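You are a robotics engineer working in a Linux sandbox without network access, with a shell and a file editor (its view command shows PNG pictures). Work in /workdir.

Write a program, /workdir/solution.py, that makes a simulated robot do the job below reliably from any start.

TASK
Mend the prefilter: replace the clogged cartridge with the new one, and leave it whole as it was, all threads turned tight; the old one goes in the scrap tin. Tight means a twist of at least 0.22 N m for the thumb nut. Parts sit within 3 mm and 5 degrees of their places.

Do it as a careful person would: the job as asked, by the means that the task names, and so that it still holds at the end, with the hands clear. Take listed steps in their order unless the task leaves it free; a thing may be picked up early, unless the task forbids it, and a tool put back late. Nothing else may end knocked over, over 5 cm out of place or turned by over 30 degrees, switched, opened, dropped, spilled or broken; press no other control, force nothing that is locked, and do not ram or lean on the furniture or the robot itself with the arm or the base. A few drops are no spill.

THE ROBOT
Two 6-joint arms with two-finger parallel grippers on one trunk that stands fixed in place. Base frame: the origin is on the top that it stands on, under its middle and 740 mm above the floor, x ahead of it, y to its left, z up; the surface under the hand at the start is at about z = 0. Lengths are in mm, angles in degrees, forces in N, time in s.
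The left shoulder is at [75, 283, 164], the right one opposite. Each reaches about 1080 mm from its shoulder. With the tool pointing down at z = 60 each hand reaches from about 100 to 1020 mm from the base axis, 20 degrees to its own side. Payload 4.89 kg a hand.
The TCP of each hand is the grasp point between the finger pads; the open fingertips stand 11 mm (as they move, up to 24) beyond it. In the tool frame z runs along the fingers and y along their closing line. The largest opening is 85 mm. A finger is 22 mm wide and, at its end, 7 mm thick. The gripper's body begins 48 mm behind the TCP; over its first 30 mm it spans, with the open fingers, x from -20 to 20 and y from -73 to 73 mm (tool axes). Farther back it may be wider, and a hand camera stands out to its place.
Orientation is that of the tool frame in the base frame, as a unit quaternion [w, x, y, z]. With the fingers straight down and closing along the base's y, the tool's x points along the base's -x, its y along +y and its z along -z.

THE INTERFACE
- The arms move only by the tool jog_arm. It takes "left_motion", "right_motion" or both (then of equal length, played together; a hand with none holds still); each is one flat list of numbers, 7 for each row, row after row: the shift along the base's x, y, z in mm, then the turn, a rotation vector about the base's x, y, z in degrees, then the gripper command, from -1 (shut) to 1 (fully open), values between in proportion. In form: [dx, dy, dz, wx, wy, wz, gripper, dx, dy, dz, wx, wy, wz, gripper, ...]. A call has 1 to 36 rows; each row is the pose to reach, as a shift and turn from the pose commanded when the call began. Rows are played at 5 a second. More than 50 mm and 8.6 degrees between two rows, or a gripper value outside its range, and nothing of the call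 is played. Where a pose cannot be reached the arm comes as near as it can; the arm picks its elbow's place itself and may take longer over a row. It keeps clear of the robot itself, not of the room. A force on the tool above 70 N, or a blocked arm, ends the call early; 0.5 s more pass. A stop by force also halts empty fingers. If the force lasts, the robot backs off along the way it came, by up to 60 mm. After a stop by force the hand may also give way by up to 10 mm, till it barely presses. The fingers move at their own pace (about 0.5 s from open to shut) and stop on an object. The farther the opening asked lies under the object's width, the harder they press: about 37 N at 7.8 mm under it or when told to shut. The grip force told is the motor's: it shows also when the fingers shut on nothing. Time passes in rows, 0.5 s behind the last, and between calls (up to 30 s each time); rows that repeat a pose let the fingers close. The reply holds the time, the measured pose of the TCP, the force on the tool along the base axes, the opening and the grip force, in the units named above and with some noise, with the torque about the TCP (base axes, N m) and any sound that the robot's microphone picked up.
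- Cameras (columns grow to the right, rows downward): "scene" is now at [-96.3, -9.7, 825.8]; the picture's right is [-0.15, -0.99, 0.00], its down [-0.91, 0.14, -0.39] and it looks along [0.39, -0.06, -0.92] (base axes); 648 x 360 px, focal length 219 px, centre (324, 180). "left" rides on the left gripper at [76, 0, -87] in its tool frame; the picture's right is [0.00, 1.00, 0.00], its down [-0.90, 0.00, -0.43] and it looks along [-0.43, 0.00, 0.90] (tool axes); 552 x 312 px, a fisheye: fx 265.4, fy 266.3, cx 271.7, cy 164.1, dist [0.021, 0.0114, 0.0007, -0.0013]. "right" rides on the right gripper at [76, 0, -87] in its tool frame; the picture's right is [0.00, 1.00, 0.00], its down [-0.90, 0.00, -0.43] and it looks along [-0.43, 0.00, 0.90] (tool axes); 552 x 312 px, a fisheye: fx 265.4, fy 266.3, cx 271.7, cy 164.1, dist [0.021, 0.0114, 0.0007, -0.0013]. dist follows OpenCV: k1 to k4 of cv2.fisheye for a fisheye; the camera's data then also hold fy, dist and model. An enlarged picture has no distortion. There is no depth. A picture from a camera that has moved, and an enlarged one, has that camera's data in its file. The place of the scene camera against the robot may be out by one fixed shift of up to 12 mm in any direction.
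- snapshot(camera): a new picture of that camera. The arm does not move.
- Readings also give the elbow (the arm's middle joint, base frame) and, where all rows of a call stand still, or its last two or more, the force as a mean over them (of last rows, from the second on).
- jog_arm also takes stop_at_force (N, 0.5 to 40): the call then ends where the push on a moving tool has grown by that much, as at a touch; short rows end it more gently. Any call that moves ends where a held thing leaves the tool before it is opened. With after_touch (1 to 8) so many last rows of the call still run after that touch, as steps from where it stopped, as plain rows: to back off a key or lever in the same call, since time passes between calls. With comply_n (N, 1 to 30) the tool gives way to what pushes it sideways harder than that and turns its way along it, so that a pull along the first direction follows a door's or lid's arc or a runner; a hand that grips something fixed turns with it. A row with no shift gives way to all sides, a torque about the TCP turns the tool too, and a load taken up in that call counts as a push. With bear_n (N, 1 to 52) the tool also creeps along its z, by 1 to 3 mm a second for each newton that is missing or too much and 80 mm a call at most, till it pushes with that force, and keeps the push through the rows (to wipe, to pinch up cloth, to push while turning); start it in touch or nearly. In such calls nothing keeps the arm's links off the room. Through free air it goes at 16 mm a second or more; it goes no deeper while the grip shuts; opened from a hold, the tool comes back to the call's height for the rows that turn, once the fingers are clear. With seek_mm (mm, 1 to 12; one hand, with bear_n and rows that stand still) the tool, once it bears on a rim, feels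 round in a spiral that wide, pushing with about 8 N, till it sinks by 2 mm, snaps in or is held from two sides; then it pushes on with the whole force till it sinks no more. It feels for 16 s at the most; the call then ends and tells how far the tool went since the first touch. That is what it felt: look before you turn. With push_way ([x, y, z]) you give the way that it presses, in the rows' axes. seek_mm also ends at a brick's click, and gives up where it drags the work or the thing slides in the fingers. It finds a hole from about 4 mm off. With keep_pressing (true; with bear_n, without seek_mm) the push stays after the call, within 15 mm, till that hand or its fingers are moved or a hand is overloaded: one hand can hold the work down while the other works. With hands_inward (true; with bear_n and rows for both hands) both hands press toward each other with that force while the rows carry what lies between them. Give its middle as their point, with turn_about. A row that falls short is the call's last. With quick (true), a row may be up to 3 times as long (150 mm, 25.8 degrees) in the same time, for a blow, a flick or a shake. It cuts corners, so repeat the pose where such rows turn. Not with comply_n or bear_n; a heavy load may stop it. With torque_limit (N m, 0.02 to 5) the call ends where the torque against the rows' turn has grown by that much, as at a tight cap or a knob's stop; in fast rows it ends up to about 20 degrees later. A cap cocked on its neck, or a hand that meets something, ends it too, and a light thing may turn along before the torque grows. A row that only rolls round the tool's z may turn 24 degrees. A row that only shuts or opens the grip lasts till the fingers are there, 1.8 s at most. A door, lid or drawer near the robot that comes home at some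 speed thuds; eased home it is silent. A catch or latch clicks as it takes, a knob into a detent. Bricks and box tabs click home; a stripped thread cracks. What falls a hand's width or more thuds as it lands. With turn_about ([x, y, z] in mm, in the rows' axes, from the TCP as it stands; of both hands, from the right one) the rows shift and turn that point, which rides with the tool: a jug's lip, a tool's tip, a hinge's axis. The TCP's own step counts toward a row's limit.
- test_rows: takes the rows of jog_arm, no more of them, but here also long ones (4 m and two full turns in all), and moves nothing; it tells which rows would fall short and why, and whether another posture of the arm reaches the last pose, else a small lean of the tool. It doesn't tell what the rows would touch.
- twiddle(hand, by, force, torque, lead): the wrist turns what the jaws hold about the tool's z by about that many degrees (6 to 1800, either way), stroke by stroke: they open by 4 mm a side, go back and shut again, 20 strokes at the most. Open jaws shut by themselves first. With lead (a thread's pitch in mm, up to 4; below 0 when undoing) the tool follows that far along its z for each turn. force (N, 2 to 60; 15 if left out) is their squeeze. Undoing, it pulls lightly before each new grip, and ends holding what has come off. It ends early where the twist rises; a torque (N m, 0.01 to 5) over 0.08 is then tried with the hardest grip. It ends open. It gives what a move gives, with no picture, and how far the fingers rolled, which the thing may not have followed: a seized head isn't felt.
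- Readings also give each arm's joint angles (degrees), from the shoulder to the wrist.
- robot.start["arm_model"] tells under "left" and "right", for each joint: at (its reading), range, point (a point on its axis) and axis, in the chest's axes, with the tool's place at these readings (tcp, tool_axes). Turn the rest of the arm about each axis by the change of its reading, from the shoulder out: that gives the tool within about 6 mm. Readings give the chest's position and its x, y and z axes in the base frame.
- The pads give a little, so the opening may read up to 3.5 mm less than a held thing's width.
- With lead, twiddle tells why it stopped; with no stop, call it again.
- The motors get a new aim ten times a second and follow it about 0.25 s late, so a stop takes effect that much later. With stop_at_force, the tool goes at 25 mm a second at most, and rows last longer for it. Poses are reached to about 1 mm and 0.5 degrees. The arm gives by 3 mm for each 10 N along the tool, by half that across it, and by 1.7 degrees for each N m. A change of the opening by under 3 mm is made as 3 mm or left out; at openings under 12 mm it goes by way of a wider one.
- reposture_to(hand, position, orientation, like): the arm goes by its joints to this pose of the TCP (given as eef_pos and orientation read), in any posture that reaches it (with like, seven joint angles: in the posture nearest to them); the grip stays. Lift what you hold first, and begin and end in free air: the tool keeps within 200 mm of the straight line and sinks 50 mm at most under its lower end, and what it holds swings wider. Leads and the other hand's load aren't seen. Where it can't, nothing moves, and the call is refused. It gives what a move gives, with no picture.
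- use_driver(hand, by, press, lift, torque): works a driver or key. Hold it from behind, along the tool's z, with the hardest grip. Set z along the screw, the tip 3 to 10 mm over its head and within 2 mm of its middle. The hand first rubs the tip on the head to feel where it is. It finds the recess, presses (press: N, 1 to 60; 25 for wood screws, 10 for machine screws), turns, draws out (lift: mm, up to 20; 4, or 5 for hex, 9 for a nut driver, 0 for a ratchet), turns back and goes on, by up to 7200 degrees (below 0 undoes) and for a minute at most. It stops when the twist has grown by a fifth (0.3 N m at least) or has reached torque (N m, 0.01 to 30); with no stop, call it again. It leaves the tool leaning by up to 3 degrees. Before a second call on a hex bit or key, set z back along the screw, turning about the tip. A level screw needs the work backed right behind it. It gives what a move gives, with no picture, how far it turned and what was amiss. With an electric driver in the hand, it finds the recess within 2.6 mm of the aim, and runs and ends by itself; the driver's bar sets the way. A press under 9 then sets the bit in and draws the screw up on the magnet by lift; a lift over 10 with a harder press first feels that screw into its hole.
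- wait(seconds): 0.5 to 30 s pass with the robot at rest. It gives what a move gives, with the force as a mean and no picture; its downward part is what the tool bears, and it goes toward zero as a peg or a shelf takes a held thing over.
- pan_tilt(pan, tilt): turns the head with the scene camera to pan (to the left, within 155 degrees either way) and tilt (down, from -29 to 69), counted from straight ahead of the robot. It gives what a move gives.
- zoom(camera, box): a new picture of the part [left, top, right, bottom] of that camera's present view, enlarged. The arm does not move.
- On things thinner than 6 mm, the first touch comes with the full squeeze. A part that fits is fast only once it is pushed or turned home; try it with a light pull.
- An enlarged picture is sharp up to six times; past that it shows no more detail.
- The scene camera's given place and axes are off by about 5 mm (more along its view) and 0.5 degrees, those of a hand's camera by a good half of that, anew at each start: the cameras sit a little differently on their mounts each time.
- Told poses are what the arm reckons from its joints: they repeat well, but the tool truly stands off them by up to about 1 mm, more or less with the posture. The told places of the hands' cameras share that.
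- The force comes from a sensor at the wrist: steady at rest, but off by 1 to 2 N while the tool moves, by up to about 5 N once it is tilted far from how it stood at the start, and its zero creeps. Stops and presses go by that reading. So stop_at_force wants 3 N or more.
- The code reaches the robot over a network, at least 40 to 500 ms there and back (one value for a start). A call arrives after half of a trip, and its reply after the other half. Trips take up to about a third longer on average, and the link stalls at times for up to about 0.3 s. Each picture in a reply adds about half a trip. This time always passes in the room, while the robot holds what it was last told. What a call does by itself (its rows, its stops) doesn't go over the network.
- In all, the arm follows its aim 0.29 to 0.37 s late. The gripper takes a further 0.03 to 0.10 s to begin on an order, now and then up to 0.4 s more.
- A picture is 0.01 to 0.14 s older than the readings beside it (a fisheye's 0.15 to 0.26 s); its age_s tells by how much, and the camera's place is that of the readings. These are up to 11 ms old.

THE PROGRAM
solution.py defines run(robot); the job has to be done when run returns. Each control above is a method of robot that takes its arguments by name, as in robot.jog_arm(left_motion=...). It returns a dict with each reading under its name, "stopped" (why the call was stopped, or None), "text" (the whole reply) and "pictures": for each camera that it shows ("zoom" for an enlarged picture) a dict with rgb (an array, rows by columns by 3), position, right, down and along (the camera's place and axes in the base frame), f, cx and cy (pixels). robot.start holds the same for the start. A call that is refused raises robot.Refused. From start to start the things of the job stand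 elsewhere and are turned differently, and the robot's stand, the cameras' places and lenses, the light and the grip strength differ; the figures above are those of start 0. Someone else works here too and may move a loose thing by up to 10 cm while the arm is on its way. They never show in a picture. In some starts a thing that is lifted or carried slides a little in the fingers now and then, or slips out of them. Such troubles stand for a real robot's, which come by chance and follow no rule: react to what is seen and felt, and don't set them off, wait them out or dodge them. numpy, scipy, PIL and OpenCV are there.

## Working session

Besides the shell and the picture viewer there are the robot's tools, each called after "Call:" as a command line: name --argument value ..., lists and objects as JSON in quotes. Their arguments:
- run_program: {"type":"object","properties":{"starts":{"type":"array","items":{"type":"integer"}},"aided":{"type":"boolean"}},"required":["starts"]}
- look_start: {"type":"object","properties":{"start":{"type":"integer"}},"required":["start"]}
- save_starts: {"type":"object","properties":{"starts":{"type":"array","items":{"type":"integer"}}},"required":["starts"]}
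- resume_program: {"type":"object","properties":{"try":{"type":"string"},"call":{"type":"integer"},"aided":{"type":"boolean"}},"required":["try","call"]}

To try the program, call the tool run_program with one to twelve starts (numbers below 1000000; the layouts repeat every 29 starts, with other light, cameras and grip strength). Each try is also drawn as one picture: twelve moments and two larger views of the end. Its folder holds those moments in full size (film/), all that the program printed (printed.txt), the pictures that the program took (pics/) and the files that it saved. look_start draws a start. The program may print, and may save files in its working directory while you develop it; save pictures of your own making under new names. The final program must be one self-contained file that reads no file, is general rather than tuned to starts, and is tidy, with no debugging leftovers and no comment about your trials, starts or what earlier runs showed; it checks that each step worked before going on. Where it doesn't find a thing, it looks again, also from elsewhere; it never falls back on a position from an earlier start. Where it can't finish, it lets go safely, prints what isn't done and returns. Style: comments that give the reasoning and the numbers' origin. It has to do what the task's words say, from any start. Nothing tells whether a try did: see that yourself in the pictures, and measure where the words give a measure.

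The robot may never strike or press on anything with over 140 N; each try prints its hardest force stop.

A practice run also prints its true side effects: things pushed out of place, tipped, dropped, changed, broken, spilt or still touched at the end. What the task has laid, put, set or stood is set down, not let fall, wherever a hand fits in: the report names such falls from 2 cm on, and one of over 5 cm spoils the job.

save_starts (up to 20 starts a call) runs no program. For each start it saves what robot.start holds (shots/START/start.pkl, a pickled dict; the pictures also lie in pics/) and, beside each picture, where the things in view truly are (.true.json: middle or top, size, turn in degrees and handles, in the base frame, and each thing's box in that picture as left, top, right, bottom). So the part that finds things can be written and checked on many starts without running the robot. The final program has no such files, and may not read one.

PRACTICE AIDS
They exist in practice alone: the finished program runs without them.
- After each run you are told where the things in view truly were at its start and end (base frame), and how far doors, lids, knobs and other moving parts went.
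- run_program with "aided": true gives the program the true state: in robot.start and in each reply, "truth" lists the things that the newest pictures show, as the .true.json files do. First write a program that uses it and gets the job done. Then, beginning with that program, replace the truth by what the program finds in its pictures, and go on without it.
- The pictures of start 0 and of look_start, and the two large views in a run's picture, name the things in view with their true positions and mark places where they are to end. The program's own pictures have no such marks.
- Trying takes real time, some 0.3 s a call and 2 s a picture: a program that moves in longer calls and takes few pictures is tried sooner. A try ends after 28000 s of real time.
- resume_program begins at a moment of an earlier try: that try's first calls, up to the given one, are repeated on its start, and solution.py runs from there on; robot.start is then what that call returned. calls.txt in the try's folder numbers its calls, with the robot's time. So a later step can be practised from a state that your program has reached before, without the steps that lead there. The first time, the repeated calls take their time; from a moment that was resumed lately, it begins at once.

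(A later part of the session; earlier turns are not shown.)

```bash
cd /workdir && cat src/d_job.py | sed -n 1,420p
```

```text
# ------------------------------------------------------------------- the job

BENCH, BENCH_REACH = np.array([330.0, -20, 0]), 360     # what the head camera searches
# Arm, x, y and yaw from which the hands look at the rest: behind the filter,
# to the sides, and back at the arms' own bases.
LOOKOUTS = (('left', 330, 60, 0), ('left', 400, 380, 0), ('left', 300, 150, 135),
            ('right', 380, -230, 0), ('right', 330, -100, -135))
# What an upright hand cannot reach: round the arms' bases and the head's post.
UNREACHED = ((60, 420, 250), (60, -420, 250), (0, 0, 100))
MEETING = np.array([520.0, 50, 430])    # where the hands pass a part, well over the leaflet
STROKE = 280        # of the wrist's 350 degrees
TRIES = 6           # goes at one step before giving up


def margin(spots):
    """How far each spot is from what an upright hand cannot reach."""
    return np.min([np.hypot(*(spots[..., :2] - (x, y)).T) - radius for x, y, radius in UNREACHED], axis=0)


class Job:
    def __init__(self, robot):
        self.robot = robot
        readings = dict(robot.start)
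        self.left, self.right = (Arm(robot, readings, side) for side in ('left', 'right'))
        self.arm = self.left        # the one at work; the other one rests
        self.places = {}            # each part's foot, as last seen
        self.fallen = {}            # the axes of those that do not stand
        self.rod = None
        self.tin = None             # middle, yaw
        self.head_shift = np.zeros(3)       # what the head camera is off by
        self.cells = grid(BENCH, BENCH_REACH)
        self.bare = None            # for each cell, how far the bench is bare round it
        self.aim = None             # the pose that a hand last set out for
        self.shunned = []           # those that led to a mishap in this step
        self.scrapped = False       # whether the clogged cartridge has been stood in the tin
        self.picked_at = None       # where a fallen part was picked up

    @property
    def other(self):
        return self.right if self.arm is self.left else self.left

    # Where things are.

    def on_rod(self, part):
        return apart(self.places[part], self.rod) < 12

    def fitted(self, part):
        foot = self.places[part]
        return apart(foot, self.rod) < 2.5 and abs(foot[2] - part.seat) < 1.8

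    def in_tin(self, point):
        middle, yaw = self.tin
        return (np.abs((point - middle) @ turn(yaw * UP))[:2] < TIN_SIZE / 2).all()

    def middle(self, part):
        return middle_of(part, self.places[part], self.fallen.get(part, PLUMB))

    def note(self, part, foot, axes=PLUMB):
        self.fallen.pop(part, None)
        floor = TIN_FLOOR * self.in_tin(foot)
        if tilt_of(axes) > 5:
            self.fallen[part] = axes
        else:
            foot = foot + part.height * (axes[:, 2] - UP)       # it is gripped by its top
            if abs(foot[2] - floor) < 8:                        # better known than seen
                foot = at_height(foot, floor)
        self.places[part] = foot

    def taken(self, part, middle):
        """Whether another part is there: by their edges the two cartridges are alike."""
        return any(np.linalg.norm(middle - self.middle(other)) < 25 and not self.on_rod(other)
                   for other in self.places if other is not part)

    def doubtful(self, spot):
        """Whether a spot may be on the leaflet, whose pictures and folds look like the parts."""
        if spot[0] < self.rod[0] + 70 or self.in_tin(spot):
            return False
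        # The leaflet has no blank 80 mm across.
        return np.linalg.norm(self.cells[self.bare > 40] - at_height(spot, 0), axis=1).min() > 45

    def obstacles(self, but):
        """Everything but one part, as upright cylinders: x, y, radius, height."""
        # The filter's base with half of its spigots, its rod, and the tin's walls.
        things = [(*self.rod[:2], 60, 30), (*self.rod[:2], 4, ROD_TOP)]
        middle, yaw = self.tin
        for k in np.linspace(-1, 1, 25):
            for point in ((k, 1), (k, -1), (1, k), (-1, k)):
                things.append((*middle[:2] + turn(yaw * UP)[:2, :2] @ (point * TIN_SIZE / 2), 3, TIN_RIM))
        for part in set(self.places) - {but}:
            axis, radius = self.fallen.get(part, PLUMB)[:, 2], part.solids[0][0] + 1
            for x, y, z in self.places[part] + np.linspace(0, part.height, 5)[:, None] * axis:
                things.append((x, y, radius, z + radius * np.hypot(*axis[:2])))
        return np.array(things)

    # Looking for them.

    def survey(self):
        """The bench through the head camera, with both arms out of its way."""
        self.arm.rest()
        view = View(self.arm.call('snapshot', camera='scene')['pictures']['scene'])
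        corners = view.project(BENCH + np.array([[x, y, 0] for x in (-260, 290) for y in (-400, 400)]))
        box = np.r_[np.maximum(corners.min(0), 0), np.minimum(corners.max(0), view.log.shape[1::-1])]
        picture = self.arm.call('zoom', camera='scene', box=[int(edge) for edge in box])['pictures']['zoom']
        return View({**picture, 'position': picture['position'] + self.head_shift})

    def views(self):
        """One view of the bench after another, each with the middle of what it shows."""
        yield self.survey(), BENCH
        for side, x, y, yaw in LOOKOUTS:
            self.use(getattr(self, side))
            way = self.arm.route(Pose(np.array([x, y, 380.0]), yaw))
            if way:
                self.arm.travel(way)
                yield self.arm.snapshot(), (x, y, 0) + 150 * turn(yaw * UP)[:, 0]

    def seek(self, part):
        """Roughly where a part stands on the bench."""
        for view, centre in self.views():
            for foot in guesses(view, part, centre, BENCH_REACH):
                return foot
        raise Mishap(f'the {part.name} is nowhere to be seen')

    def seek_tin(self):
        for view, centre in self.views():
            middle, yaw, score = find_tin(view, centre, BENCH_REACH - 60)
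            if score > 0.72:            # the leaflet's panels and the planks make up to 0.6
                self.tin = middle, yaw
                return
        raise Mishap('the scrap tin is nowhere to be seen')

    def confirm(self, part, feet, slack=8):
        """Enlarge each guess and note the first at which the part really stands, if any."""
        for foot in feet:
            if not self.taken(part, middle_of(part, foot, PLUMB)):
                seen = self.arm.inspect(part, foot, rise=slack / 2)
                # The height tells a part from its picture in the leaflet, and its head from its foot.
                if seen and abs(seen.foot[2] - foot[2]) < slack:
                    self.note(part, seen.foot)
                    return True
        return False

    def glance(self):
        """Look round from where the hand is, and note what has been moved."""
        view = self.arm.snapshot()
        middle, yaw, score = find_tin(view, self.tin[0], 110)
        if score > 0.72:
            self.tin = middle, yaw
        for part, foot in self.places.items():
            if part is not self.arm.held and part not in self.fallen and not self.on_rod(part):
                feet = guesses(view, part, foot, 110)
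                if all(apart(guess, foot) > 10 for guess in feet):
                    self.confirm(part, feet[:1])
        return view

    def identify(self, part, middle):
        """Look at a spot from two sides, and note the part's pose if that is what lies there."""
        points = [Pose(at_height(middle - back * turn(yaw * UP)[:, 0], TRAVEL), yaw)
                  for back in (0, 100, 200) for yaw in (0, -90, 90, -160, 160)]
        first = self.reach(points)
        if first is None:
            return False
        views = [self.arm.close_up(middle, part.height / 2 + 55)]
        found = pose_guesses(views[0], part, at_height(middle, 0), part.height / 2 + 30)[:10]
        if found and self.reach([point for point in points if point.yaw != first.yaw]):
            views.append(self.arm.close_up(middle, part.height / 2 + 55))
        sightings = [measure_lying(views, part, foot, axes) for _, foot, axes in found]
        for foot, axes, quality, _ in sorted(sightings, key=lambda s: -s.quality):
            middle = middle_of(part, foot, axes)
            # Chance edges make up to 0.45 of an outline.  Half of the new cartridge's
            # is two straight lines round something pale, which the tin has too.
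            needed = 0.7 if self.doubtful(middle) else 0.62 if part is NEW else 0.48
            if quality > needed and not self.taken(part, middle):
                self.note(part, foot, axes)
                return True
        return False

    def look_on_rod(self, part):
        """Note the part's pose if it has slid back to its seat, or hangs askew on its way there."""
        seat, views = at_height(self.rod, part.seat), []
        for yaw in (0, -90):
            if not self.reach([Pose(at_height(self.rod, TRAVEL), yaw)]):
                return False
            if not views and self.confirm(part, [seat + 6 * (part is NUT) * UP], slack=10):
                return True
            views.append(self.arm.close_up(seat + (part.height + 10) * UP, 65))
        # A housing whose hole has missed the rod stands 27 mm high on the rod's tip.
        tilts = [PLUMB] + [turn(8 * turn(bearing * UP)[:, 0]) for bearing in range(0, 360, 60)]
        seen = best_fit(views, part, [(seat + rise * UP, axes) for rise in (6, 26) for axes in tilts])
        if seen.quality > 0.6:
            self.note(part, seen.foot, seen.axes)
        return seen.quality > 0.6

    def search(self, part):
        """Find a part that may have been moved or have fallen, over or not."""
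        last, checked = self.places[part], [self.rod]
        if apart(last, self.rod) < 60 and self.look_on_rod(part):
            return
        for view, centre in self.views():
            poses = [(foot, PLUMB) for foot in guesses(view, part, centre, BENCH_REACH)]
            poses += [guess[1:] for guess in pose_guesses(view, part, centre, BENCH_REACH)]
            spots = []
            for middle in (middle_of(part, *pose) for pose in poses):
                fresh = all(apart(middle, spot) > 35 for spot in checked + spots)
                # Deep in there, no lean would reach it; it is rather the robot itself that shows.
                if fresh and margin(middle) > -80 and not self.taken(part, middle):
                    spots.append(middle)
            likeliest = sorted(spots, key=self.doubtful)[:5]
            for middle in sorted(likeliest, key=lambda spot: apart(spot, last) + 500 * self.doubtful(spot)):
                checked.append(middle)
                if self.identify(part, middle):
                    return
        raise Mishap(f'the {part.name} is nowhere to be seen')

    # Choosing an arm and a pose.

    def use(self, arm):
        if arm is not self.arm:
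            self.arm.rest()
            self.arm = arm

    def reach(self, poses, back=0):
        """Bring a hand over the first of these poses that it can get to, and return that."""
        poses = sorted(poses, key=lambda pose: any(
            np.linalg.norm(pose.position - bad.position) < 25 and np.trace(axes_of(pose).T @ axes_of(bad)) > 2.85
            for bad in self.shunned))       # a trace of 2.85 is a turn of 22 degrees
        for first in range(0, len(poses), 10):
            for arm in [self.arm] if self.arm.held else [self.arm, self.other]:
                self.use(arm)
                for pose in poses[first:first + 10]:
                    way = arm.route(pose, back)
                    if way:
                        self.aim = pose
                        arm.travel(way)
                        return pose
        return None

    def awkwardness(self, pose, width, things):
        """How little room these obstacles leave the open hand; under 10 is ample."""
        middles, radii = hand_balls(pose, width + PLAY)
        aside = np.linalg.norm(middles[:, None, :2] - things[:, :2], axis=2) - things[:, 2]
        above = middles[:, 2:] - things[:, 3]
        gaps = (np.hypot(aside.clip(0), above.clip(0)) + np.maximum(aside, above).clip(max=0)).min(1) - radii
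        # The leaflet slopes back from somewhere behind the filter: the less that way the better.
        behind = (middles @ (1, 0, -0.6) + radii).max() - self.rod[0] - 80
        return (((20 - gaps).clip(0) ** 2).sum() / 40 + 50 * (gaps.min() < 1)
                + max(behind, 0) / 4 + abs(pose.yaw) / 12)

    def square_grasps(self, part):
        """Poses that grip a standing part's top from straight above, the roomiest first."""
        foot, things = self.places[part], self.obstacles(part)
        things = things[np.linalg.norm(things[:, :2] - foot[:2], axis=1) > 12]     # not the stack it is in
        poses = [Pose(foot + (part.height + part.lift) * UP, yaw) for yaw in range(-135, 136, 15)]
        return sorted(poses, key=lambda pose: self.awkwardness(pose, part.width, things))

    def skew_grasps(self, part, foot, own_axes):
        """Poses that grip a part askew, each after its cost: by its top, or crosswise round its widest."""
        axis, (radius, bottom, top, lobe) = own_axes[:, 2], part.solids[0]
        floor = max(lowest(part, foot, own_axes), 0) + 2.5
        things, ranked = self.obstacles(part), []
        leans = [(0, 0), *product((15, 30), range(0, 360, 30))]
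        for lean, bearing in leans:
            way = turn(bearing * UP) @ turn([0, lean, 0]) @ -UP
            skew = between(axis, -way)
            if 5 < skew < 40:
                # The pads' last 8 mm take the top; it is then stood up with the hand leaning by skew.
                heights, bite, width, fee = [part.height + part.lift + 8 - TIPS], 8, part.width, skew ** 2 / 40
            elif skew > 70:
                heights = (bottom + top) / 2 + np.array([0, -15, -30] if top - bottom > 50 else [0])
                bite, width, fee = TIPS, 2 * (radius + lobe), 30
            else:
                continue
            # The jaws shut across the part's axis; along the tool it leaves them free.
            lines = ([np.cross(axis, way) / np.sin(np.radians(skew))] if skew < 174 else
                     [axes_of(pointing(foot, yaw, way))[:, 1] for yaw in range(0, 180, 30)])
            for jaws in (side * across for across in lines for side in (1, -1)):
                axes = np.c_[np.cross(jaws, way), jaws, way]
                # How far the fingers' corners hang under the middle between their tips.
                hang = 11 * abs(axes[2, 0]) + (width / 2 + PLAY / 2 + 7) * abs(axes[2, 1])
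                options = []
                # Off-centre, a finger may get in beside a wall; it rolls a lying cylinder aside.
                for height, aside in product(heights, (0, 6, -6, 15, -15)[:5 if top - bottom > 50 else 3]):
                    point = foot + height * axis + aside * jaws
                    depth = min(bite, (point[2] - hang - floor) / -way[2])
                    pose = pose_of(point + (depth - TIPS) * way, axes)
                    cost = self.awkwardness(pose, width, things) + abs(aside) + 4 * max(8 - depth, 0)
                    options.append((cost, pose))
                cost, pose = min(options, key=lambda option: option[0])
                # A top that faces the camera leaves the other hand little room.
                cost += fee + lean ** 2 / 40 + 8 * (axis @ axes[:, 0] > 0.8)
                ranked.append((cost, pose))
                if abs(pose.yaw) > 120:         # the wrist may have to go the other way round
                    ranked.append((cost + 5, pose._replace(yaw=pose.yaw - np.copysign(360, pose.yaw))))
        return ranked

    # Getting ready.

    def get_ready(self):
        self.right.rest()
        self.left.rest()
        self.arm.call('pan_tilt', pan=-5, tilt=64)      # the bench between the two shoulders
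        rough = self.seek(FILTER)
        for arm in (self.right, self.left):
            self.use(arm)
            self.calibrate(rough)
        self.rod = self.left.rod
        self.places = {part: at_height(self.rod, part.seat) for part in (NUT, HOUSING, DISC, OLD)}
        for guess in guesses(self.survey(), FILTER, self.rod, 0)[:1]:
            self.head_shift += self.rod - guess
        self.bare = bare_bench(self.survey(), self.cells)
        self.seek_tin()
        self.places[NEW] = self.seek(NEW)

    def calibrate(self, rough):
        """Find the rod's axis and the camera's mount together.

        The filter stands still while the wrist turns over it, so whatever of it
        seems to turn along is the camera's error; two heights part the camera's
        shift from its turn.
        """
        arm = self.arm
        arm.travel_to(Pose(at_height(rough, TRAVEL), 0))
        found = guesses(arm.snapshot(), FILTER, rough, 20)
        if not found:
            raise Mishap('the hand camera does not see the prefilter')
        rod, views, sightings = found[0], [], []
        low = FILTER.height + HOVER
        for z, yaw in ((TRAVEL, 0), (TRAVEL, -100), (low, -100), (low, 0), (low, 100)):
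            arm.settle(Pose(at_height(rod, z), yaw), 100)
            views.append(arm.close_up(rod + 165 * UP, 58))
            sightings.append(measure(views[-1], FILTER, rod, rise=4))
            if sightings[-1] is None:
                raise Mishap('the hand camera cannot make out the prefilter')
        # First without the turn: each view shows the rod off by the camera's shift.
        matrix = np.vstack([np.c_[np.eye(3)[:, :2], -view.hand[1]] for view in views])
        x, y, *shift = np.linalg.lstsq(matrix, np.concatenate([s.foot for s in sightings]), rcond=None)[0]
        for view in views:
            view.mount = arm.mount + np.r_[shift, 0, 0, 0]
        best = fit(views, FILTER, np.array([x, y, 0]), sightings[-1].axes, rise=0.6, calibrate=True)
        if best.quality < 0.6:
            raise Mishap('the views of the prefilter do not agree')
        arm.rod, arm.mount = at_height(best.foot, 0), best.mount

    # Picking up.

    def approach(self, part):
        """Bring the open hand close over the part.  Tells whether it stands there to be gripped."""
        for _ in range(4):
            foot = self.places[part]
            pose = None if part in self.fallen else self.reach(self.square_grasps(part))
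            if pose is None:
                break
            self.arm.open_for(part.width)
            if not self.on_rod(part):
                if not self.confirm(part, guesses(self.glance(), part, foot, 110)):
                    break
                if apart(self.places[part], foot) > 10:
                    continue        # it has been moved: choose arm and yaw anew
            self.arm.lower(Pose(self.places[part] + (part.height + HOVER) * UP, pose.yaw))
            if not self.confirm(part, [self.places[part]], slack=6):
                break
            if apart(self.places[part], self.arm.tcp) < 10:
                return True
        return False

    def grip(self, part):
        """From close over the part, take hold of it."""
        arm, foot = self.arm, self.places[part]
        if part is NUT and self.on_rod(part):
            foot = at_height(arm.rod, foot[2])
        yaw = arm.pose.yaw
        arm.settle(Pose(at_height(foot, arm.tcp[2]), yaw))
        pose = Pose(foot + (part.height + part.lift) * UP, yaw)
        if arm.feel(pose, 8):
            raise Mishap(f'the fingers met something beside the {part.name}')
        arm.settle(pose)
        arm.clamp(part, part.width)

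    def fetch(self, part):
        """Get the part squarely into the fingers, wherever it is and however it lies."""
        for _ in range(4):
            if self.approach(part):
                return self.grip(part)
            self.search(part)
            if part in self.fallen or not self.reach(self.square_grasps(part)):
                self.grip_askew(part)
                if self.arm.skew > 60:
                    return self.hand_over()
                self.park()
        raise Mishap(f'the {part.name} keeps getting away')

    def grip_askew(self, part):
        """Take hold of a part that has fallen over, or that only a leaning hand can reach."""
        foot, axes = self.places[part], self.fallen.get(part, PLUMB)
        senses = [(foot, axes)]
        if part in (OLD, NEW) and tilt_of(axes) > 45:       # a cartridge's two ends are alike
            senses.append((foot + part.height * axes[:, 2], axes @ DOWN))
        options = sorted(((cost, pose, sense) for sense in senses
                          for cost, pose in self.skew_grasps(part, *sense)), key=lambda option: option[0])
        pose = self.reach([option[1] for option in options], back=60)
        if pose is None:
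            raise Mishap(f'the {part.name} is out of reach')
        foot, axes = next(sense for _, own, sense in options if own is pose)
        arm, axis, (radius, _, _, lobe) = self.arm, axes[:, 2], part.solids[0]
        width = 2 * (radius + lobe) if between(axis, -axes_of(pose)[:, 2]) > 60 else part.width
        arm.open_for(width)
        arm.lower(backed(pose, 60))
        try:
            # Fingers that are stopped a little short may still get a hold.
            if arm.feel(pose, 10) and np.linalg.norm(arm.tcp - pose.position) > 16:
                raise Mishap(f'the fingers met something beside the {part.name}')
            arm.clamp(part, width)
            self.picked_at = arm.pose
            # The jaws have centred it between them.
            arm.grasp = (foot - arm.tcp) @ arm.tool * (1, 0, 1), axis @ arm.tool
        finally:
            if arm.held is None:
                arm.open_for(width)
            arm.go(backed(pose, 60), 60)        # only the way it came is known to be free
```

```bash
cd /workdir && cat src/d_job.py | sed -n 420,790p
```

```text
    def hand_over(self):
        """Pass a part that is held crosswise to the other hand, which takes it squarely by its top."""
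        giver, taker, part = self.arm, self.other, self.arm.held
        giver.rise()
        giver.check_swivel()
        # Each hand leans toward the other by half of the part's skew, and aslant
        # across the bench: straight across, the wrists' joints would line up.
        ahead = turn((60 if giver is self.right else 240) * UP)[:, 0]
        ahead, down = np.sin(np.radians(giver.skew / 2)) * ahead, np.cos(np.radians(giver.skew / 2)) * -UP
        offers = [pointing(MEETING, yaw, ahead + down) for yaw in range(-210, 211, 15)]
        offers.sort(key=lambda pose: between(axes_of(pose) @ giver.grasp[1], ahead - down) + abs(pose.yaw) / 8)
        giver.way_home()
        if self.reach(offers[:8]) is None:
            raise Mishap(f'the {part.name} cannot be held out to the other hand')
        giver.check_swivel()
        try:
            self.take_from(giver, taker)
            giver.open_for(giver.width)
            self.arm = taker
        finally:
            idle = self.other
            idle.open_for(giver.width if idle is giver else part.width)
            if np.linalg.norm(idle.tcp - MEETING) < 200:
                idle.go(backed(idle.pose, 70), 60)
            idle.rest()

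    def take_from(self, giver, taker):
        part, foot, axes = giver.held, giver.foot, giver.part_axes
        reach = part.height + part.lift
        middles, radii = (values[:-6] for values in hand_balls(giver.pose, giver.width + PLAY))

        def cost(pose):
            own, sizes = (values[:-6] for values in hand_balls(pose, part.width + PLAY))
            gap = (np.linalg.norm(own[:, None] - middles, axis=2) - sizes[:, None] - radii).min()
            return abs(pose.yaw) / 30 - min(gap, 15)

        poses = [pointing(foot + reach * axes[:, 2], yaw, -axes[:, 2]) for yaw in range(-195, 196, 15)]
        pose, way = next(((pose, way) for pose in sorted(poses, key=cost)[:10]
                          if (way := taker.route(pose, back=110))), (None, None))
        if way is None:
            raise Mishap(f'the other hand cannot get at the {part.name}')
        taker.open_for(part.width)
        taker.travel(way)
        taker.go(backed(pose, HOVER - part.lift), 60)
        # Against the black hand it may not show; it is then where the giver reckons.
        seen = taker.inspect(part, foot, axes, rise=4, tilt=6)
        if seen:
            pose = pointing(seen.foot + reach * seen.axes[:, 2], pose.yaw, -seen.axes[:, 2])
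            taker.settle(backed(pose, HOVER - part.lift))
        if taker.feel(pose, 8):
            raise Mishap(f'the other hand met something beside the {part.name}')
        taker.clamp(part, part.width)

    # Putting down.

    def let_go(self):
        """Open the fingers, back off and see that the part stands."""
        arm, part = self.arm, self.arm.held
        self.note(part, arm.foot)
        arm.open_for(arm.width)
        arm.go(backed(arm.pose, HOVER - part.lift), 60)
        if not self.confirm(part, [self.places[part]], slack=6):
            self.search(part)

    def set_down(self, spot, yaw):
        """From over the spot, stand the held part on it."""
        arm = self.arm
        arm.check_grasp()
        arm.lower(arm.holding_at(spot + 15 * UP, yaw))
        if not arm.feel(arm.holding_at(spot - 10 * UP, yaw), 4, speed=15):
            raise Mishap(f'the {arm.held.name} felt nothing under it')
        self.let_go()

    def carry_over(self, places):
        """Bring the held part over the first place, a spot and a yaw, that is in reach."""
        poses = [self.arm.holding_at(spot, yaw) for spot, yaw in places]
        pose = self.reach(poses)
        if pose is None:
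            raise Mishap(f'there is no place in reach for the {self.arm.held.name}')
        return next(place for place, own in zip(places, poses) if own is pose)

    def room(self, part, spots):
        """How far each spot is from everything else."""
        things = np.vstack([self.obstacles(part), (*self.rod[:2], 80, 0), (*self.tin[0][:2], 60, 0)])
        return (np.linalg.norm(spots[..., None, :2] - things[:, :2], axis=-1) - things[:, 2]).min(-1)

    def parking_places(self):
        """Spots of bare bench for the held part, each with a yaw, the best first."""
        arm, things = self.arm, self.obstacles(self.arm.held)
        spots, bare = self.cells[::14, ::14].reshape(-1, 3), self.bare[::14, ::14].ravel()
        room = self.room(arm.held, spots)
        # 85 from the next thing lets the open hand, 73 to each side, in at any yaw;
        # with a margin of 100 the part stays in easy reach if somebody moves it.
        score = (np.minimum(room, 85) + np.minimum(bare, 70) + np.minimum(margin(spots), 100) / 2
                 - np.linalg.norm(spots - self.rod, axis=1) / 10)
        free = np.flatnonzero((room > 45) & (bare > 40) & (margin(spots) > 20))
        ranked = []
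        for k in free[np.argsort(-score[free])[:30]]:
            cost, yaw = min((self.awkwardness(arm.holding_at(spots[k], yaw), arm.width, things), yaw)
                            for yaw in range(-135, 136, 15))
            ranked.append((cost - score[k], spots[k], yaw))
        return [place[1:] for place in sorted(ranked, key=lambda place: place[0])]

    def park(self):
        """Stand the held part on free bench."""
        self.arm.rise()
        for _ in range(4):
            spot, yaw = self.carry_over(self.parking_places())
            self.glance()
            if self.room(self.arm.held, spot) > 45:
                return self.set_down(spot, yaw)
        raise Mishap(f'no spot stays free for the {self.arm.held.name}')

    def tin_places(self):
        """Spots on the tin's floor, from its middle outward, with 10 mm to spare at the walls."""
        middle, yaw = self.tin
        offsets = [(x, y, TIN_FLOOR) for x in (0, -18, 18, -35, 35) for y in (0, -20, 20)]
        return [(middle + turn(yaw * UP) @ offset, hand)
                for offset in sorted(offsets, key=np.linalg.norm) for hand in (0, -70, 70, -135, 135)]

    def choose_arm_for_tin(self):
        self.seek_tin()
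        for spot, yaw in self.tin_places():
            for arm in (self.left, self.right):
                if arm.route(Pose(spot + (OLD.height + OLD.lift) * UP, yaw)):
                    return self.use(arm)
        raise Mishap('the scrap tin is out of reach')

    def scrap(self):
        """Stand the held cartridge in the tin."""
        self.arm.rise()
        for _ in range(4):
            expected = self.tin[0]
            place = self.carry_over(self.tin_places())
            # The cartridge hides a side of the tin, so less of the rim has to do.
            middle, yaw, score = find_tin(self.arm.snapshot(), expected, 110)
            if score < 0.55:
                break
            self.tin = middle, yaw
            if apart(middle, expected) < 5:
                return self.set_down(*place)
        raise Mishap('the tin is not where it was')

    def check_square(self):
        arm = self.arm
        if not arm.check_grasp() or arm.skew > 20:
            raise Mishap(f'the {arm.held.name} does not sit in the fingers as it should')

    def bring_over_rod(self):
        """Hold the part upright over the rod's tip, as it sits in the fingers now."""
        arm = self.arm
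        arm.rise()
        arm.travel_to(arm.holding_at(at_height(arm.rod, CARRY), 0))
        self.check_square()
        arm.settle(arm.holding_at(at_height(arm.rod, ROD_TOP + 8), 0))

    def fit_on_rod(self):
        """Slide the held part down the rod to its seat."""
        arm, part = self.arm, self.arm.held
        self.bring_over_rod()
        goal = arm.holding_at(at_height(arm.rod, part.seat - 6), 0)
        for force in (8, 8, 15, 25):
            touched = arm.feel(goal, force)
            if not touched or arm.foot[2] > part.seat + 2.5:
                self.check_square()
            if touched and arm.foot[2] < part.seat + 2.5:
                return self.let_go()
            if touched:
                # It stands on a chamfer or a rim: feel round for the way in.
                arm.play([0, 0, 0, 0, 0, 0, arm.grip] * 3, bear_n=force, seek_mm=4)
            goal = arm.shifted((part.seat - 6 - arm.foot[2]) * UP)
        raise Mishap(f'the {part.name} does not go down to its seat')

    # The nut.

    def regrip_nut(self, wrist):
        """Let go of the nut on the rod, wind the wrist back and grip it squarely again."""
        arm = self.arm
        arm.open_for(NUT.width)
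        arm.wind_to(wrist)
        arm.settle(Pose(at_height(arm.rod, self.places[NUT][2] + NUT.height + NUT.lift), arm.pose.yaw))
        arm.clamp(NUT, NUT.width)

    def turn_nut(self, angle, **options):
        """Turn the held nut along its thread.  Tells whether a limit ended that."""
        before = self.arm.pose.yaw
        stopped = self.arm.spin(angle, lead=PITCH, **options)
        self.places[NUT] = self.places[NUT] + (self.arm.pose.yaw - before) / 360 * PITCH * UP
        return stopped

    def thread_holds(self):
        # The arm gives 3 mm for 10 N, so a nut on its thread stops this pull within 8 mm.
        return self.arm.feel(self.arm.shifted(8 * UP), 7, speed=15)

    def unscrew(self):
        """Turn the nut, held on the rod, till it comes off."""
        # The rod stands 12 mm out of the housing: no more turns than that can be needed.
        for _ in range(int((ROD_TOP - NUT.seat) / PITCH * 360 / STROKE)):
            self.regrip_nut(-STROKE / 2)
            self.turn_nut(STROKE, step=20)
            if not self.thread_holds():
                self.arm.go(self.arm.shifted(15 * UP), 60)
                return self.arm.wind_to(0)
        raise Mishap('the nut does not come off')

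    def start_thread(self):
        """Set the held nut on the rod's tip and turn it till the thread has caught."""
        arm = self.arm
        self.bring_over_rod()
        for _ in range(4):
            arm.wind_to(STROKE / 2)
            self.check_square()
            # The nut's own tilt shows only to 2 degrees; less than 4 is left to the thread.
            if arm.skew > 4 or np.hypot(*arm.grasp[0][:2]) > 2.5:
                raise Mishap('the nut has slid in the fingers')
            top = arm.grasp[0] + NUT.height * arm.grasp[1]
            arm.grasp = top + NUT.height * UP, -UP
            arm.settle(arm.holding_at(at_height(arm.rod, ROD_TOP + 5), arm.pose.yaw))
            if not arm.feel(arm.shifted(-18 * UP), 5, speed=10):
                raise Mishap('the nut missed the rod')
            # A nut that runs true takes next to no twist; a cocked one binds.
            binds = arm.spin(-STROKE, step=12, bear_n=5, torque_limit=0.15)
            self.note(NUT, arm.foot + 1.5 * UP)         # the push of 5 N bends the arm by that
            if binds:
                arm.wind_to(STROKE / 2 + 20)
            if self.thread_holds():
                return
            arm.go(arm.shifted(8 * UP), 60)
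        raise Mishap('the nut does not catch the thread')

    def screw_on(self):
        """Run the held nut down on the housing and tighten it."""
        if not self.on_rod(NUT) or not self.thread_holds():
            self.start_thread()
        self.let_go()
        if not self.on_rod(NUT):
            raise Mishap('the nut has fallen off the rod')
        self.grip(NUT)
        for _ in range(int((ROD_TOP - NUT.seat) / PITCH * 360 / STROKE)):
            self.regrip_nut(STROKE / 2)
            # Running takes 0.02 N m, so 0.14 is the seat.
            if self.turn_nut(-STROKE, step=12, torque_limit=0.14) and self.tighten():
                return self.let_go()
        raise Mishap('the nut does not come tight')

    def tighten(self):
        """Pull the seated nut tight with a fresh grip.  Tells whether it took the twist."""
        self.regrip_nut(60)
        # The twist's reading chatters by nearly as much as the twist itself, so the
        # limit is about twice the 0.22 N m asked for.  A few degrees more make sure
        # of it and are well short of harming the thread.
        tight = self.turn_nut(-45, step=3, torque_limit=0.5)
        if tight:
            self.turn_nut(-10, step=2.5)
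        return tight

    # The steps.  Each may be begun again after a mishap; whatever has fallen into
    # its place is then picked up and set down properly all the same.

    def take_off(self, part):
        if self.on_rod(part):
            self.fetch(part)
            if part is NUT and self.on_rod(part):
                self.unscrew()
            self.park()
        if self.on_rod(part):
            raise Mishap(f'the {part.name} is still on the rod')

    def discard(self):
        self.choose_arm_for_tin()
        self.fetch(OLD)
        self.scrap()
        self.scrapped = self.in_tin(self.middle(OLD))
        if not self.scrapped:
            raise Mishap('the clogged cartridge is not in the tin')

    def take_out(self):
        # Should it get lost on the way, the filter is mended first.
        if self.on_rod(OLD):
            self.discard()

    def put_on(self, part):
        self.fetch(part)
        self.fit_on_rod()
        if not self.fitted(part):
            raise Mishap(f'the {part.name} does not sit in its place')

    def fasten(self):
        self.fetch(NUT)
        self.screw_on()
        if not self.fitted(NUT):
            raise Mishap('the nut is tight before it is down on the housing')

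    def clear_up(self):
        self.arm.rise()
        self.glance()
        if not (self.scrapped and self.in_tin(self.middle(OLD))):
            self.discard()

    # Mishaps.

    def free_hand(self):
        """Leave the working hand empty and up, without letting anything fall.

        Returns the part that it has had to give up unseen, if any.
        """
        arm, part = self.arm, self.arm.held
        if arm.slipped:
            self.note(part, at_height(arm.foot, 0))
        elif part and arm.skew > 60:
            arm.travel_to(backed(self.picked_at, 60))
            arm.lower(backed(self.picked_at, 60))
            arm.feel(self.picked_at, 4)
            arm.open_for(arm.width)
            arm.go(backed(self.picked_at, 60), 60)
        elif part and not (part is NUT and apart(arm.tcp, self.rod) < 12 and self.thread_holds()):
            arm.check_grasp()
            return self.park()
        if arm.grip == -1:
            arm.open_for(max(arm.opening, arm.width))
        arm.rise()
        if abs(arm.joint(-1)) > 135:
            arm.wind_to(0)
        return part

    def persist(self, step):
        """Do a step, again after each mishap.  Tells whether it got done."""
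        self.shunned = []
        for attempt in range(TRIES):
            try:
                lost = self.free_hand() if attempt else None
                if lost:
                    self.search(lost)
                step()
                return True
            except Mishap as mishap:
                print(f'Mishap: {mishap}.')
                self.shunned += [self.aim] if self.aim else []
        return False

    def stand_back(self):
        self.free_hand()
        self.arm.rest()


def run(robot):
    job = Job(robot)
    steps = [('find the things', job.get_ready),
             ('unscrew the thumb nut', lambda: job.take_off(NUT)),
             ('take off the housing', lambda: job.take_off(HOUSING)),
             ('take off the sealing disc', lambda: job.take_off(DISC)),
             ('take out the clogged cartridge', job.take_out),
             ('fit the new cartridge', lambda: job.put_on(NEW)),
             ('fit the sealing disc', lambda: job.put_on(DISC)),
             ('fit the housing', lambda: job.put_on(HOUSING)),
             ('screw the thumb nut tight', job.fasten),
             ('leave the clogged cartridge in the scrap tin', job.clear_up)]
    while steps and job.persist(steps[0][1]):
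        steps.pop(0)
    if not job.persist(job.stand_back):
        steps.append(('take the hands clear', None))
    print('Not done: ' + '; '.join(name for name, _ in steps) + '.' if steps else 'The prefilter is mended.')
```

```bash
cd /workdir && cat src/b_vision.py
```

```text
# -------------------------------------------------------------------- seeing

CELL = 1.5      # grid of the plan views: about a pixel of an unenlarged picture

# foot and axes: the part's pose.  quality: the share of its edges that were
# found where the pose puts them.  mount: see View.
Sighting = namedtuple('Sighting', 'foot axes quality mount')


class View:
    """A picture and its camera.

    hand is (TCP, tool axes, opening) if the camera rides on a gripper.  mount
    is then the camera's place in the tool frame and its turn against the told
    axes.  Reckoning its place from the TCP, not from the picture's own data,
    puts what it sees in the very frame in which the hand is steered.
    """

    def __init__(self, picture, hand=None, mount=None):
        self.picture, self.hand, self.mount = picture, hand, mount
        # Logarithms make an edge equally strong in light and in shade; the 12
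        # keeps the grain of black areas from looking like edges.
        self.log = cv2.GaussianBlur(np.log(picture['rgb'].astype(np.float32) + 12), (0, 0), 0.8)

    def turned(self, axes):
        """This view of a world that is turned so that these axes stand upright."""
        view = copy(self)
        view.picture = {**self.picture, **{key: np.dot(self.picture[key], axes)
                                           for key in ('right', 'down', 'along')}}
        view.hand = self.hand[0] @ axes, axes.T @ self.hand[1], self.hand[2]
        return view

    def camera(self, extra=0):
        """The camera's place and axes, with extra added to the mount."""
        axes = np.array([self.picture[key] for key in ('right', 'down', 'along')], float)
        if self.hand is None:
            return np.array(self.picture['position'], float), axes
        (tcp, tool, _), mount = self.hand, self.mount + extra
        return tcp + tool @ mount[:3], axes @ turn(tool @ mount[3:]).T

    def project(self, points, extra=0):
        eye, axes = self.camera(extra)
        lens = self.picture
        x, y, z = np.moveaxis((points - eye) @ axes.T, -1, 0)
        if lens.get('model') == 'fisheye':
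            radius = np.hypot(x, y) + 1e-9
            angle = np.arctan2(radius, z)
            scale = angle * np.polyval([*lens['dist'][::-1], 1], angle ** 2) / radius
        else:
            scale = 1 / np.maximum(z, 1e-3)
        return np.stack([lens['f'] * x * scale + lens['cx'],
                         lens.get('fy', lens['f']) * y * scale + lens['cy']], -1)

    def sees(self, points, extra=0):
        """Which points lie in the picture and not behind a finger."""
        pixels = self.project(points, extra)
        rows, columns = self.log.shape[:2]
        seen = (pixels > 3).all(-1) & (pixels < (columns - 4, rows - 4)).all(-1)
        if self.hand is None:
            return seen
        # The fingers fill |x| < 13, z < 24 of the tool frame outside the opening.
        tcp, tool, opening = self.hand
        eye = (self.camera(extra)[0] - tcp) @ tool
        x, y, z = np.moveaxis((points - tcp) @ tool - eye, -1, 0)
        x, z = np.minimum(x, -1e-6), np.maximum(z, 1e-6)
        enter = (13 - eye[0]) / x
        leave = np.minimum(np.minimum((-13 - eye[0]) / x, (24 - eye[2]) / z), 1)
        return seen & ~((enter < leave) & (np.abs(eye[1] + leave * y) > opening / 2 - 1.5))

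    def tint(self):
        """The picture in the terms of COLOURS.  Most of its middle shows bench."""
        rows, columns = self.log.shape[:2]
        middle = self.log[rows // 8:rows * 5 // 8, columns // 5:columns * 4 // 5]
        red, green, blue = np.moveaxis(self.log - np.median(middle, axis=(0, 1)), -1, 0)
        bright = (red + green + blue) / 3
        bleached = 1 + 1.5 * np.maximum(bright - 0.1, 0)    # sunlight washes colours out
        return np.dstack([(red - green) * bleached, (blue - green) * bleached, bright])

    def likeness(self, colour):
        mean, spread = COLOURS[colour]
        return np.exp(-0.5 * (((self.tint() - mean) / spread) ** 2).sum(2)).astype(np.float32)

    def plan(self, image, cells, z):
        """An image of this view redrawn as a map of the plane at height z."""
        return sample(image, self.project(cells + z * UP))

    def grain(self, cells, z):
        """Edge directions in that map, as doubled angles so that the sign drops out."""
        flat = self.plan(self.log, cells, z)
        slope = (cv2.Sobel(flat, -1, 1, 0) + 1j * cv2.Sobel(flat, -1, 0, 1)) / 8
        square = (slope ** 2).sum(2)
        field = cv2.blur(np.dstack([square.real, square.imag, (abs(slope) ** 2).sum(2)]), (3, 3))
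        # A step of 4 % a cell is well over the grain and counts half.
        return field[..., :2] / (field[..., 2:] + 0.04 ** 2) * self.sees(cells + z * UP)[..., None]


def sample(image, pixels):
    pixels = pixels.astype(np.float32)
    return cv2.remap(image, pixels[..., 0], pixels[..., 1], cv2.INTER_LINEAR,
                     borderMode=cv2.BORDER_REPLICATE)


def grid(centre, reach):
    steps = np.arange(-round(reach / CELL), round(reach / CELL) + 1) * CELL
    x, y = np.meshgrid(centre[0] + steps, centre[1] + steps)
    return np.dstack([x, y, 0 * x])


def correlate(image, kernel):
    return cv2.filter2D(image, -1, kernel, borderType=cv2.BORDER_CONSTANT)


def ring_mean(image, inner, outer):
    radius = np.linalg.norm(grid((0, 0), outer), axis=2)
    kernel = ((radius >= inner) & (radius <= outer)).astype(np.float32)
    return correlate(image, kernel / kernel.sum())


def rim_score(grain, points, normals):
    """For each cell, how much of this outline, centred there, runs along edges."""
    half = int(np.abs(points).max() / CELL) + 2
    kernel = np.zeros((2 * half + 1, 2 * half + 1, 2), np.float32)
    columns, rows = (np.round(points / CELL).astype(int) + half).T
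    np.add.at(kernel, (rows, columns), np.c_[np.cos(2 * normals), np.sin(2 * normals)])
    return sum(correlate(grain[..., k], kernel[..., k]) for k in (0, 1)) / len(points)


def box_score(grain, size, yaw, corner):
    """rim_score of a rectangle, leaving out its corners."""
    run = np.linspace(-1, 1, 30)
    length, width = np.asarray(size) / 2
    sides = [np.c_[run * (length - corner), np.full(30, s * width)] for s in (1, -1)]
    ends = [np.c_[np.full(30, s * length), run * (width - corner)] for s in (1, -1)]
    points = np.concatenate(sides + ends) @ turn(yaw * UP)[:2, :2].T
    return rim_score(grain, points, np.radians(np.repeat([90, 90, 0, 0], 30) + yaw))


def ring_score(view, part, cells, z):
    """For each cell, how well the part's larger rims show if its foot is there."""
    angles = np.radians(np.arange(0, 360, 3))
    circle = np.c_[np.cos(angles), np.sin(angles)]
    rims = [rim_score(view.grain(cells, z + height), radius * circle, angles)
            for radius, height, side, _ in part.edges if side in ('all', 'far') and radius > 8]
    return np.prod(np.clip(rims, 0, 1), axis=0) ** (1 / len(rims))


def peak(score, cells):
    return cells[np.unravel_index(score.argmax(), score.shape)]


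def guesses(view, part, centre, reach):
    """The likeliest feet of a standing part round centre, at centre's height."""
    cells, z = grid(centre, reach + 40), centre[2]
    inner, outer, height = part.face
    score = ring_mean(view.plan(view.likeness(part.colour), cells, z + height), inner, outer)
    score *= ring_score(view, part, cells, z)
    if part is FILTER:
        score *= np.sqrt(ring_mean(view.plan(view.likeness('blue'), cells, 147), 19, 31).clip(0))
    found = []
    while len(found) < 3 and score.max() > 0.12:        # bare bench stays under this
        found.append(at_height(peak(score, cells), z))
        score[np.linalg.norm(cells - peak(score, cells), axis=2) < 30] = 0
    return found


def find_tin(view, centre, reach):
    """The tin's middle, its yaw and the share of its rim that was seen."""
    cells = grid(centre, reach + 100)
    grain = view.grain(cells, TIN_RIM)
    best = None, 0, -1
    for yaw in range(0, 180, 4):
        score = box_score(grain, TIN_SIZE, yaw, corner=12)
        if score.max() > best[2]:
            best = peak(score, cells), yaw, float(score.max())
    return best


def bare_bench(view, cells):
    """For each cell, how far it is to anything that doesn't look like bare bench."""
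    tint = cv2.medianBlur(view.plan(view.tint(), cells, 0), 5)
    contrast = np.abs(tint - cv2.GaussianBlur(tint, (0, 0), 10 / CELL))
    marked = (contrast > (0.05, 0.05, 0.07)).any(2).astype(np.uint8)
    # What is under 6 mm across is a joint of the planks.
    marked = cv2.morphologyEx(marked, cv2.MORPH_OPEN, np.ones((4, 4), np.uint8))
    return CELL * cv2.distanceTransform((1 - marked) * view.sees(cells), cv2.DIST_L2, 5)


def rim(eye, radius, height, side='all', lobe=0):
    """Points of a round edge, or of its near or far half, each with its direction."""
    angles = np.radians(np.arange(0, 360, 5 if radius > 8 else 10))
    radii = radius + lobe * np.cos(6 * angles)
    edge = np.c_[radii * np.cos(angles), radii * np.sin(angles), np.full(len(radii), height)]
    way = np.roll(edge, -1, 0) - np.roll(edge, 1, 0)
    way /= np.linalg.norm(way, axis=1, keepdims=True)
    facing = np.cross(eye - edge, way)[:, 2] / np.linalg.norm(eye - edge, axis=1)
    return np.c_[edge, way][{'all': facing > -2, 'near': facing > 0.05, 'far': facing < -0.05}[side]]


def flanks(eye, radius, bottom, top, step):
    """The same for the two lines along which a cylinder's wall turns away from eye."""
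    spread = np.arccos(min(1, radius / max(np.hypot(*eye[:2]), 1)))
    angles = np.arctan2(eye[1], eye[0]) + np.array([spread, -spread] if spread > 0.5 else [])
    return np.reshape([[radius * np.cos(angle), radius * np.sin(angle), z, *UP]
                       for angle in angles for z in np.arange(bottom + step, top - 2, step)], (-1, 6))


def outline(part, eye):
    """Points of the part's edges that show from eye, and their directions (part's frame)."""
    if part.edges and eye[2] - part.height > 0.7 * np.hypot(*eye[:2]):
        pieces = [flanks(eye, edge[0], 0, edge[1], 4.5) if edge[2] == 'flanks' else rim(eye, *edge)
                  for edge in part.edges]
    else:
        pieces = [rim(eye, part.bore, 0)] if part.bore and eye[2] < 0 else []
        for radius, bottom, top, lobe in part.solids:
            pieces += [rim(eye, radius, bottom, lobe=lobe), rim(eye, radius, top, lobe=lobe)]
            pieces += [] if lobe else [flanks(eye, radius, bottom, top, 2)]
    points, ways = np.hsplit(np.concatenate(pieces), 2)
    rays = (eye - points) / np.linalg.norm(eye - points, axis=1, keepdims=True)
    x, y, z = (points + np.geomspace(3, 100, 24)[:, None, None] * rays).T
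    hidden = np.any([(np.hypot(x, y) < radius - lobe - 0.3) & (z > bottom) & (z < top - 0.3)
                     for radius, bottom, top, lobe in part.solids], axis=(0, 2))
    return points[~hidden], ways[~hidden]


def match(view, part, foot, axes, extra, window):
    """Seek the picture's edge within about window of each point of the outline.

    Returns the points (part's frame), the pixels found, the edge normals in mm
    per pixel and a weight for each; None if next to nothing is in view.
    """
    eye = view.camera(extra)[0]
    local, ways = outline(part, (eye - foot) @ axes)
    seen = view.sees(foot + local @ axes.T, extra)
    if seen.sum() < max(20, len(seen) / 3):
        return None
    local, ways = local[seen], ways[seen]
    pixels = view.project(foot + local @ axes.T, extra)
    along = view.project(foot + (local + 0.1 * ways) @ axes.T, extra) - pixels
    normals = along[:, ::-1] * (1, -1) / (np.linalg.norm(along, axis=1, keepdims=True) + 1e-9)
    mm_per_pixel = np.linalg.norm(foot + part.height * axes[:, 2] - eye) / view.picture['f']
    span = max(window / mm_per_pixel, 2)
    steps = np.arange(-np.ceil(span) - 1, np.ceil(span) + 1.1, 0.5)
    profile = sample(view.log, pixels[:, None] + steps[:, None] * normals[:, None])
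    slope = np.linalg.norm(profile[:, 2:] - profile[:, :-2], axis=2)
    before, here, after, steps = slope[:, :-2], slope[:, 1:-1], slope[:, 2:], steps[2:-2]
    merit = ((here >= after) & (here > before)) * np.sqrt(here) * np.exp(-(steps / span) ** 2)
    best = np.arange(len(local)), merit.argmax(1)
    before, here, after = before[best], here[best], after[best]
    # The top of the parabola through three slopes, half a pixel apart.
    offset = steps[best[1]] + 0.25 * (before - after) / np.minimum(before - 2 * here + after, -1e-6)
    weights = (merit[best] > 0) * here ** 2 / (here ** 2 + 0.04 ** 2)
    return local, pixels + offset[:, None] * normals, normals * mm_per_pixel, weights


def fit(views, part, foot, axes, rise, tilt=0, calibrate=False, windows=(3, 2, 1.5, 1, 0.7)):
    """Move the part's model from this pose till its outline lies on the pictures' edges.

    It slides and spins freely; rise and tilt tell how far it may be expected to
    be off in height and plumb.  With calibrate the camera's mount is fitted too,
    from the 3 mm and 0.3 degrees that the hand cameras are said to be off by.
    """
    lobed = len(spins(part)) > 1
    slack = np.r_[5, 5, rise, tilt, tilt, 30 * lobed, np.repeat([3.5, 0.35], 3) * calibrate]
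    free, state = slack > 0, np.zeros(12)

    def pose():
        # It tilts about its top, where most of the edges are.
        now = axes @ turn(state[3:6])
        return foot + state[:3] + part.height * (axes[:, 2] - now[:, 2]), now

    def misses():
        origin, now = pose()
        return np.concatenate([
            ((view.project(origin + local @ now.T, state[6:]) - pixels) * normals).sum(1)
            for view, (local, pixels, normals, _) in matched])

    def cost(values):
        state[free] = values
        miss = misses() / (window / 4)
        # Cauchy's loss: stray edges, of shadows or print, count for little.
        return np.r_[np.sign(miss) * np.sqrt(weights * np.log1p(miss ** 2)), values / slack[free]]

    for window in windows:
        matched = [(view, match(view, part, *pose(), state[6:], window)) for view in views]
        if any(found is None for _, found in matched):
            return Sighting(foot, axes, 0.0, views[0].mount)
        weights = np.concatenate([found[3] for _, found in matched])
        state[free] = least_squares(cost, state[free], x_scale=slack[free], max_nfev=12).x
    # An edge counts if it is within about a pixel, and under a chamfer's width, of its place.
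    tolerance = max(0.43 * windows[-1], np.linalg.norm(matched[0][1][2][0]))
    quality = np.mean((weights > 0.4) * np.exp(-(misses() / tolerance) ** 2))
    return Sighting(*pose(), float(quality), views[0].mount + state[6:])


def measure(view, part, foot, rise=2, tilt=0):
    """The pose of a part that stands within some 15 mm of there, or None if it doesn't."""
    cells = grid(foot, 55)
    near = np.linalg.norm(cells - at_height(foot, 0), axis=2) < 18
    likeliest = at_height(peak(ring_score(view, part, cells, foot[2]) * near, cells), foot[2])
    best = max((fit([view], part, start, turn(spin * UP), rise, tilt)
                for start in (foot, likeliest) for spin in spins(part)), key=lambda s: s.quality)
    # Chamfers double the edges a millimetre apart, so the fit may have caught on
    # the wrong ones: shake it along and across the line of sight.
    sight = view.camera()[1]
    for nudge in (sight[0], -sight[0], sight[1], -sight[1], 3 * sight[2], -3 * sight[2]):
        start = best.foot + nudge + part.height * (best.axes[:, 2] - UP)
        spin = Rotation.from_matrix(best.axes).as_rotvec(degrees=True)[2]
        other = fit([view], part, start, turn(spin * UP), rise, tilt, windows=(1, 1, 0.7))
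        best = max(best, other, key=lambda s: s.quality)
    # Chance edges meet up to a third of an outline, the part itself two thirds or more.
    return best if best.quality > 0.5 else None


def spins(part):
    """Turns about its own axis from which to start a fit: only the nut's lobes show them."""
    return (0, 20, 40) if part.solids[0][3] else (0,)


def pose_guesses(view, part, centre, reach):
    """Score, foot and axes, best first, for a part round centre that may lie any way up.

    Its outline changes with the line of sight, so the bench is searched tile by
    tile, each with the outline as it would show in the tile's middle.
    """
    count = int(np.ceil(reach / 60))
    half = reach / count
    steps = (2 * np.arange(count) + 1) * half - reach
    likeness, eye, found = view.likeness(part.colour), view.camera()[0], []
    # The housing's wall is clear: only its cap shows the colour.
    core = (125 if part is HOUSING else part.height / 2) * UP
    for (tilt, rise), x, y in product(part.rests, steps, steps):
        lean = turn([0, tilt, 0])
        middle = centre + (x, y, rise + (lean @ core)[2])
        cells = grid(middle, half + 130 * (part is HOUSING) + 60)
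        colour = ring_mean(view.plan(likeness, cells, middle[2]), 0, 10).clip(0)
        colour[np.abs(cells - at_height(middle, 0)).max(2) > half + 3] = 0
        if colour.max() < 0.15:
            continue
        grain = view.grain(cells, middle[2])
        for heading in range(0, 360 if tilt % 180 else 1, 10):
            axes = turn(heading * UP) @ lean
            points, ways = outline(part._replace(edges=()), (eye - middle) @ axes + core)
            # Where the rays through the outline, and through points just along it, meet the map.
            rays = middle - eye + (np.array([points, points + ways]) - core) @ axes.T
            here, along = (eye - middle + rays * (middle[2] - eye[2]) / rays[..., 2:])[..., :2]
            normals = np.arctan2(*(along - here).T[::-1]) + np.pi / 2
            score = rim_score(grain, here, normals) * np.sqrt(colour)
            found.append((score.max(), at_height(peak(score, cells), middle[2]) - axes @ core, axes))
    distinct = []
    for score, foot, axes in sorted(found, key=lambda guess: -guess[0]):
        if score > 0.12 and not any(apart(foot, other) < 25 and axes[:, 2] @ others[:, 2] > 0.85
                                    for _, other, others in distinct):
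            distinct.append((score, foot, axes))
    return [guess for guess in distinct if guess[0] > 0.5 * distinct[0][0]]


def middle_of(part, foot, axes):
    return foot + part.height / 2 * axes[:, 2]


def lowest(part, foot, axes):
    """The height of the part's lowest point."""
    return min(foot[2] + z * axes[2, 2] - radius * np.hypot(*axes[:2, 2])
               for radius, bottom, top, _ in part.solids for z in (bottom, top))


def best_fit(views, part, starts):
    """The best fit from these poses, one of which is within some 5 mm and 8 degrees of the part's."""
    return max((fit(views, part, foot, axes @ turn(spin * UP), 4, 5, windows=(6, 4, 3, 2, 2))
                for foot, axes in starts for spin in spins(part)), key=lambda s: s.quality)


def measure_lying(views, part, rough_foot, rough_axes):
    """The pose of a part, any way up, that is within some 5 mm and 15 degrees of a guess."""
    solid = part._replace(edges=())
    first = best_fit(views, solid, [(rough_foot, rough_axes)])
    fits = [first]
    if 0.35 < first.quality < 0.75:
        # One side may have caught on a stronger edge close by, or one end be propped up.
        starts = [(at_height(first.foot + nudge, rough_foot[2]), first.axes)
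                  for nudge in 6 * np.r_[PLUMB[:2], -PLUMB[:2]]]
        middle = at_height(middle_of(part, first.foot, first.axes), middle_of(part, rough_foot, rough_axes)[2])
        for axes in (rough_axes @ turn([0, angle, 0]) for angle in (-20, 20)):
            starts.append((middle + part.height / 6 * UP - part.height / 2 * axes[:, 2], axes))
        fits += [fit(views, solid, *start, 3, 3, windows=(4, 3, 2, 2)) for start in starts]
    foot, axes, quality, mount = max(fits, key=lambda s: s.quality)
    # It may lie on or against something, but that is less likely than the guess,
    # and it hardly lies in the bench.
    height, tilt = lowest(part, foot, axes), tilt_of(axes) - tilt_of(rough_axes)
    quality *= np.exp(-(height / (10 + part.height / 2 if height < 0 else 80)) ** 2 - (tilt / 50) ** 2)
    if height < 2 and abs(tilt) < 12:       # it rests on the bench as guessed
        heading = np.degrees(np.arctan2(axes[1, 2], axes[0, 2]))
        middle, axes = middle_of(part, foot, axes), turn(heading * UP) @ turn([0, tilt_of(rough_axes), 0])
        foot = at_height(middle - part.height / 2 * axes[:, 2], rough_foot[2])
    return Sighting(foot, axes, quality, mount)
```

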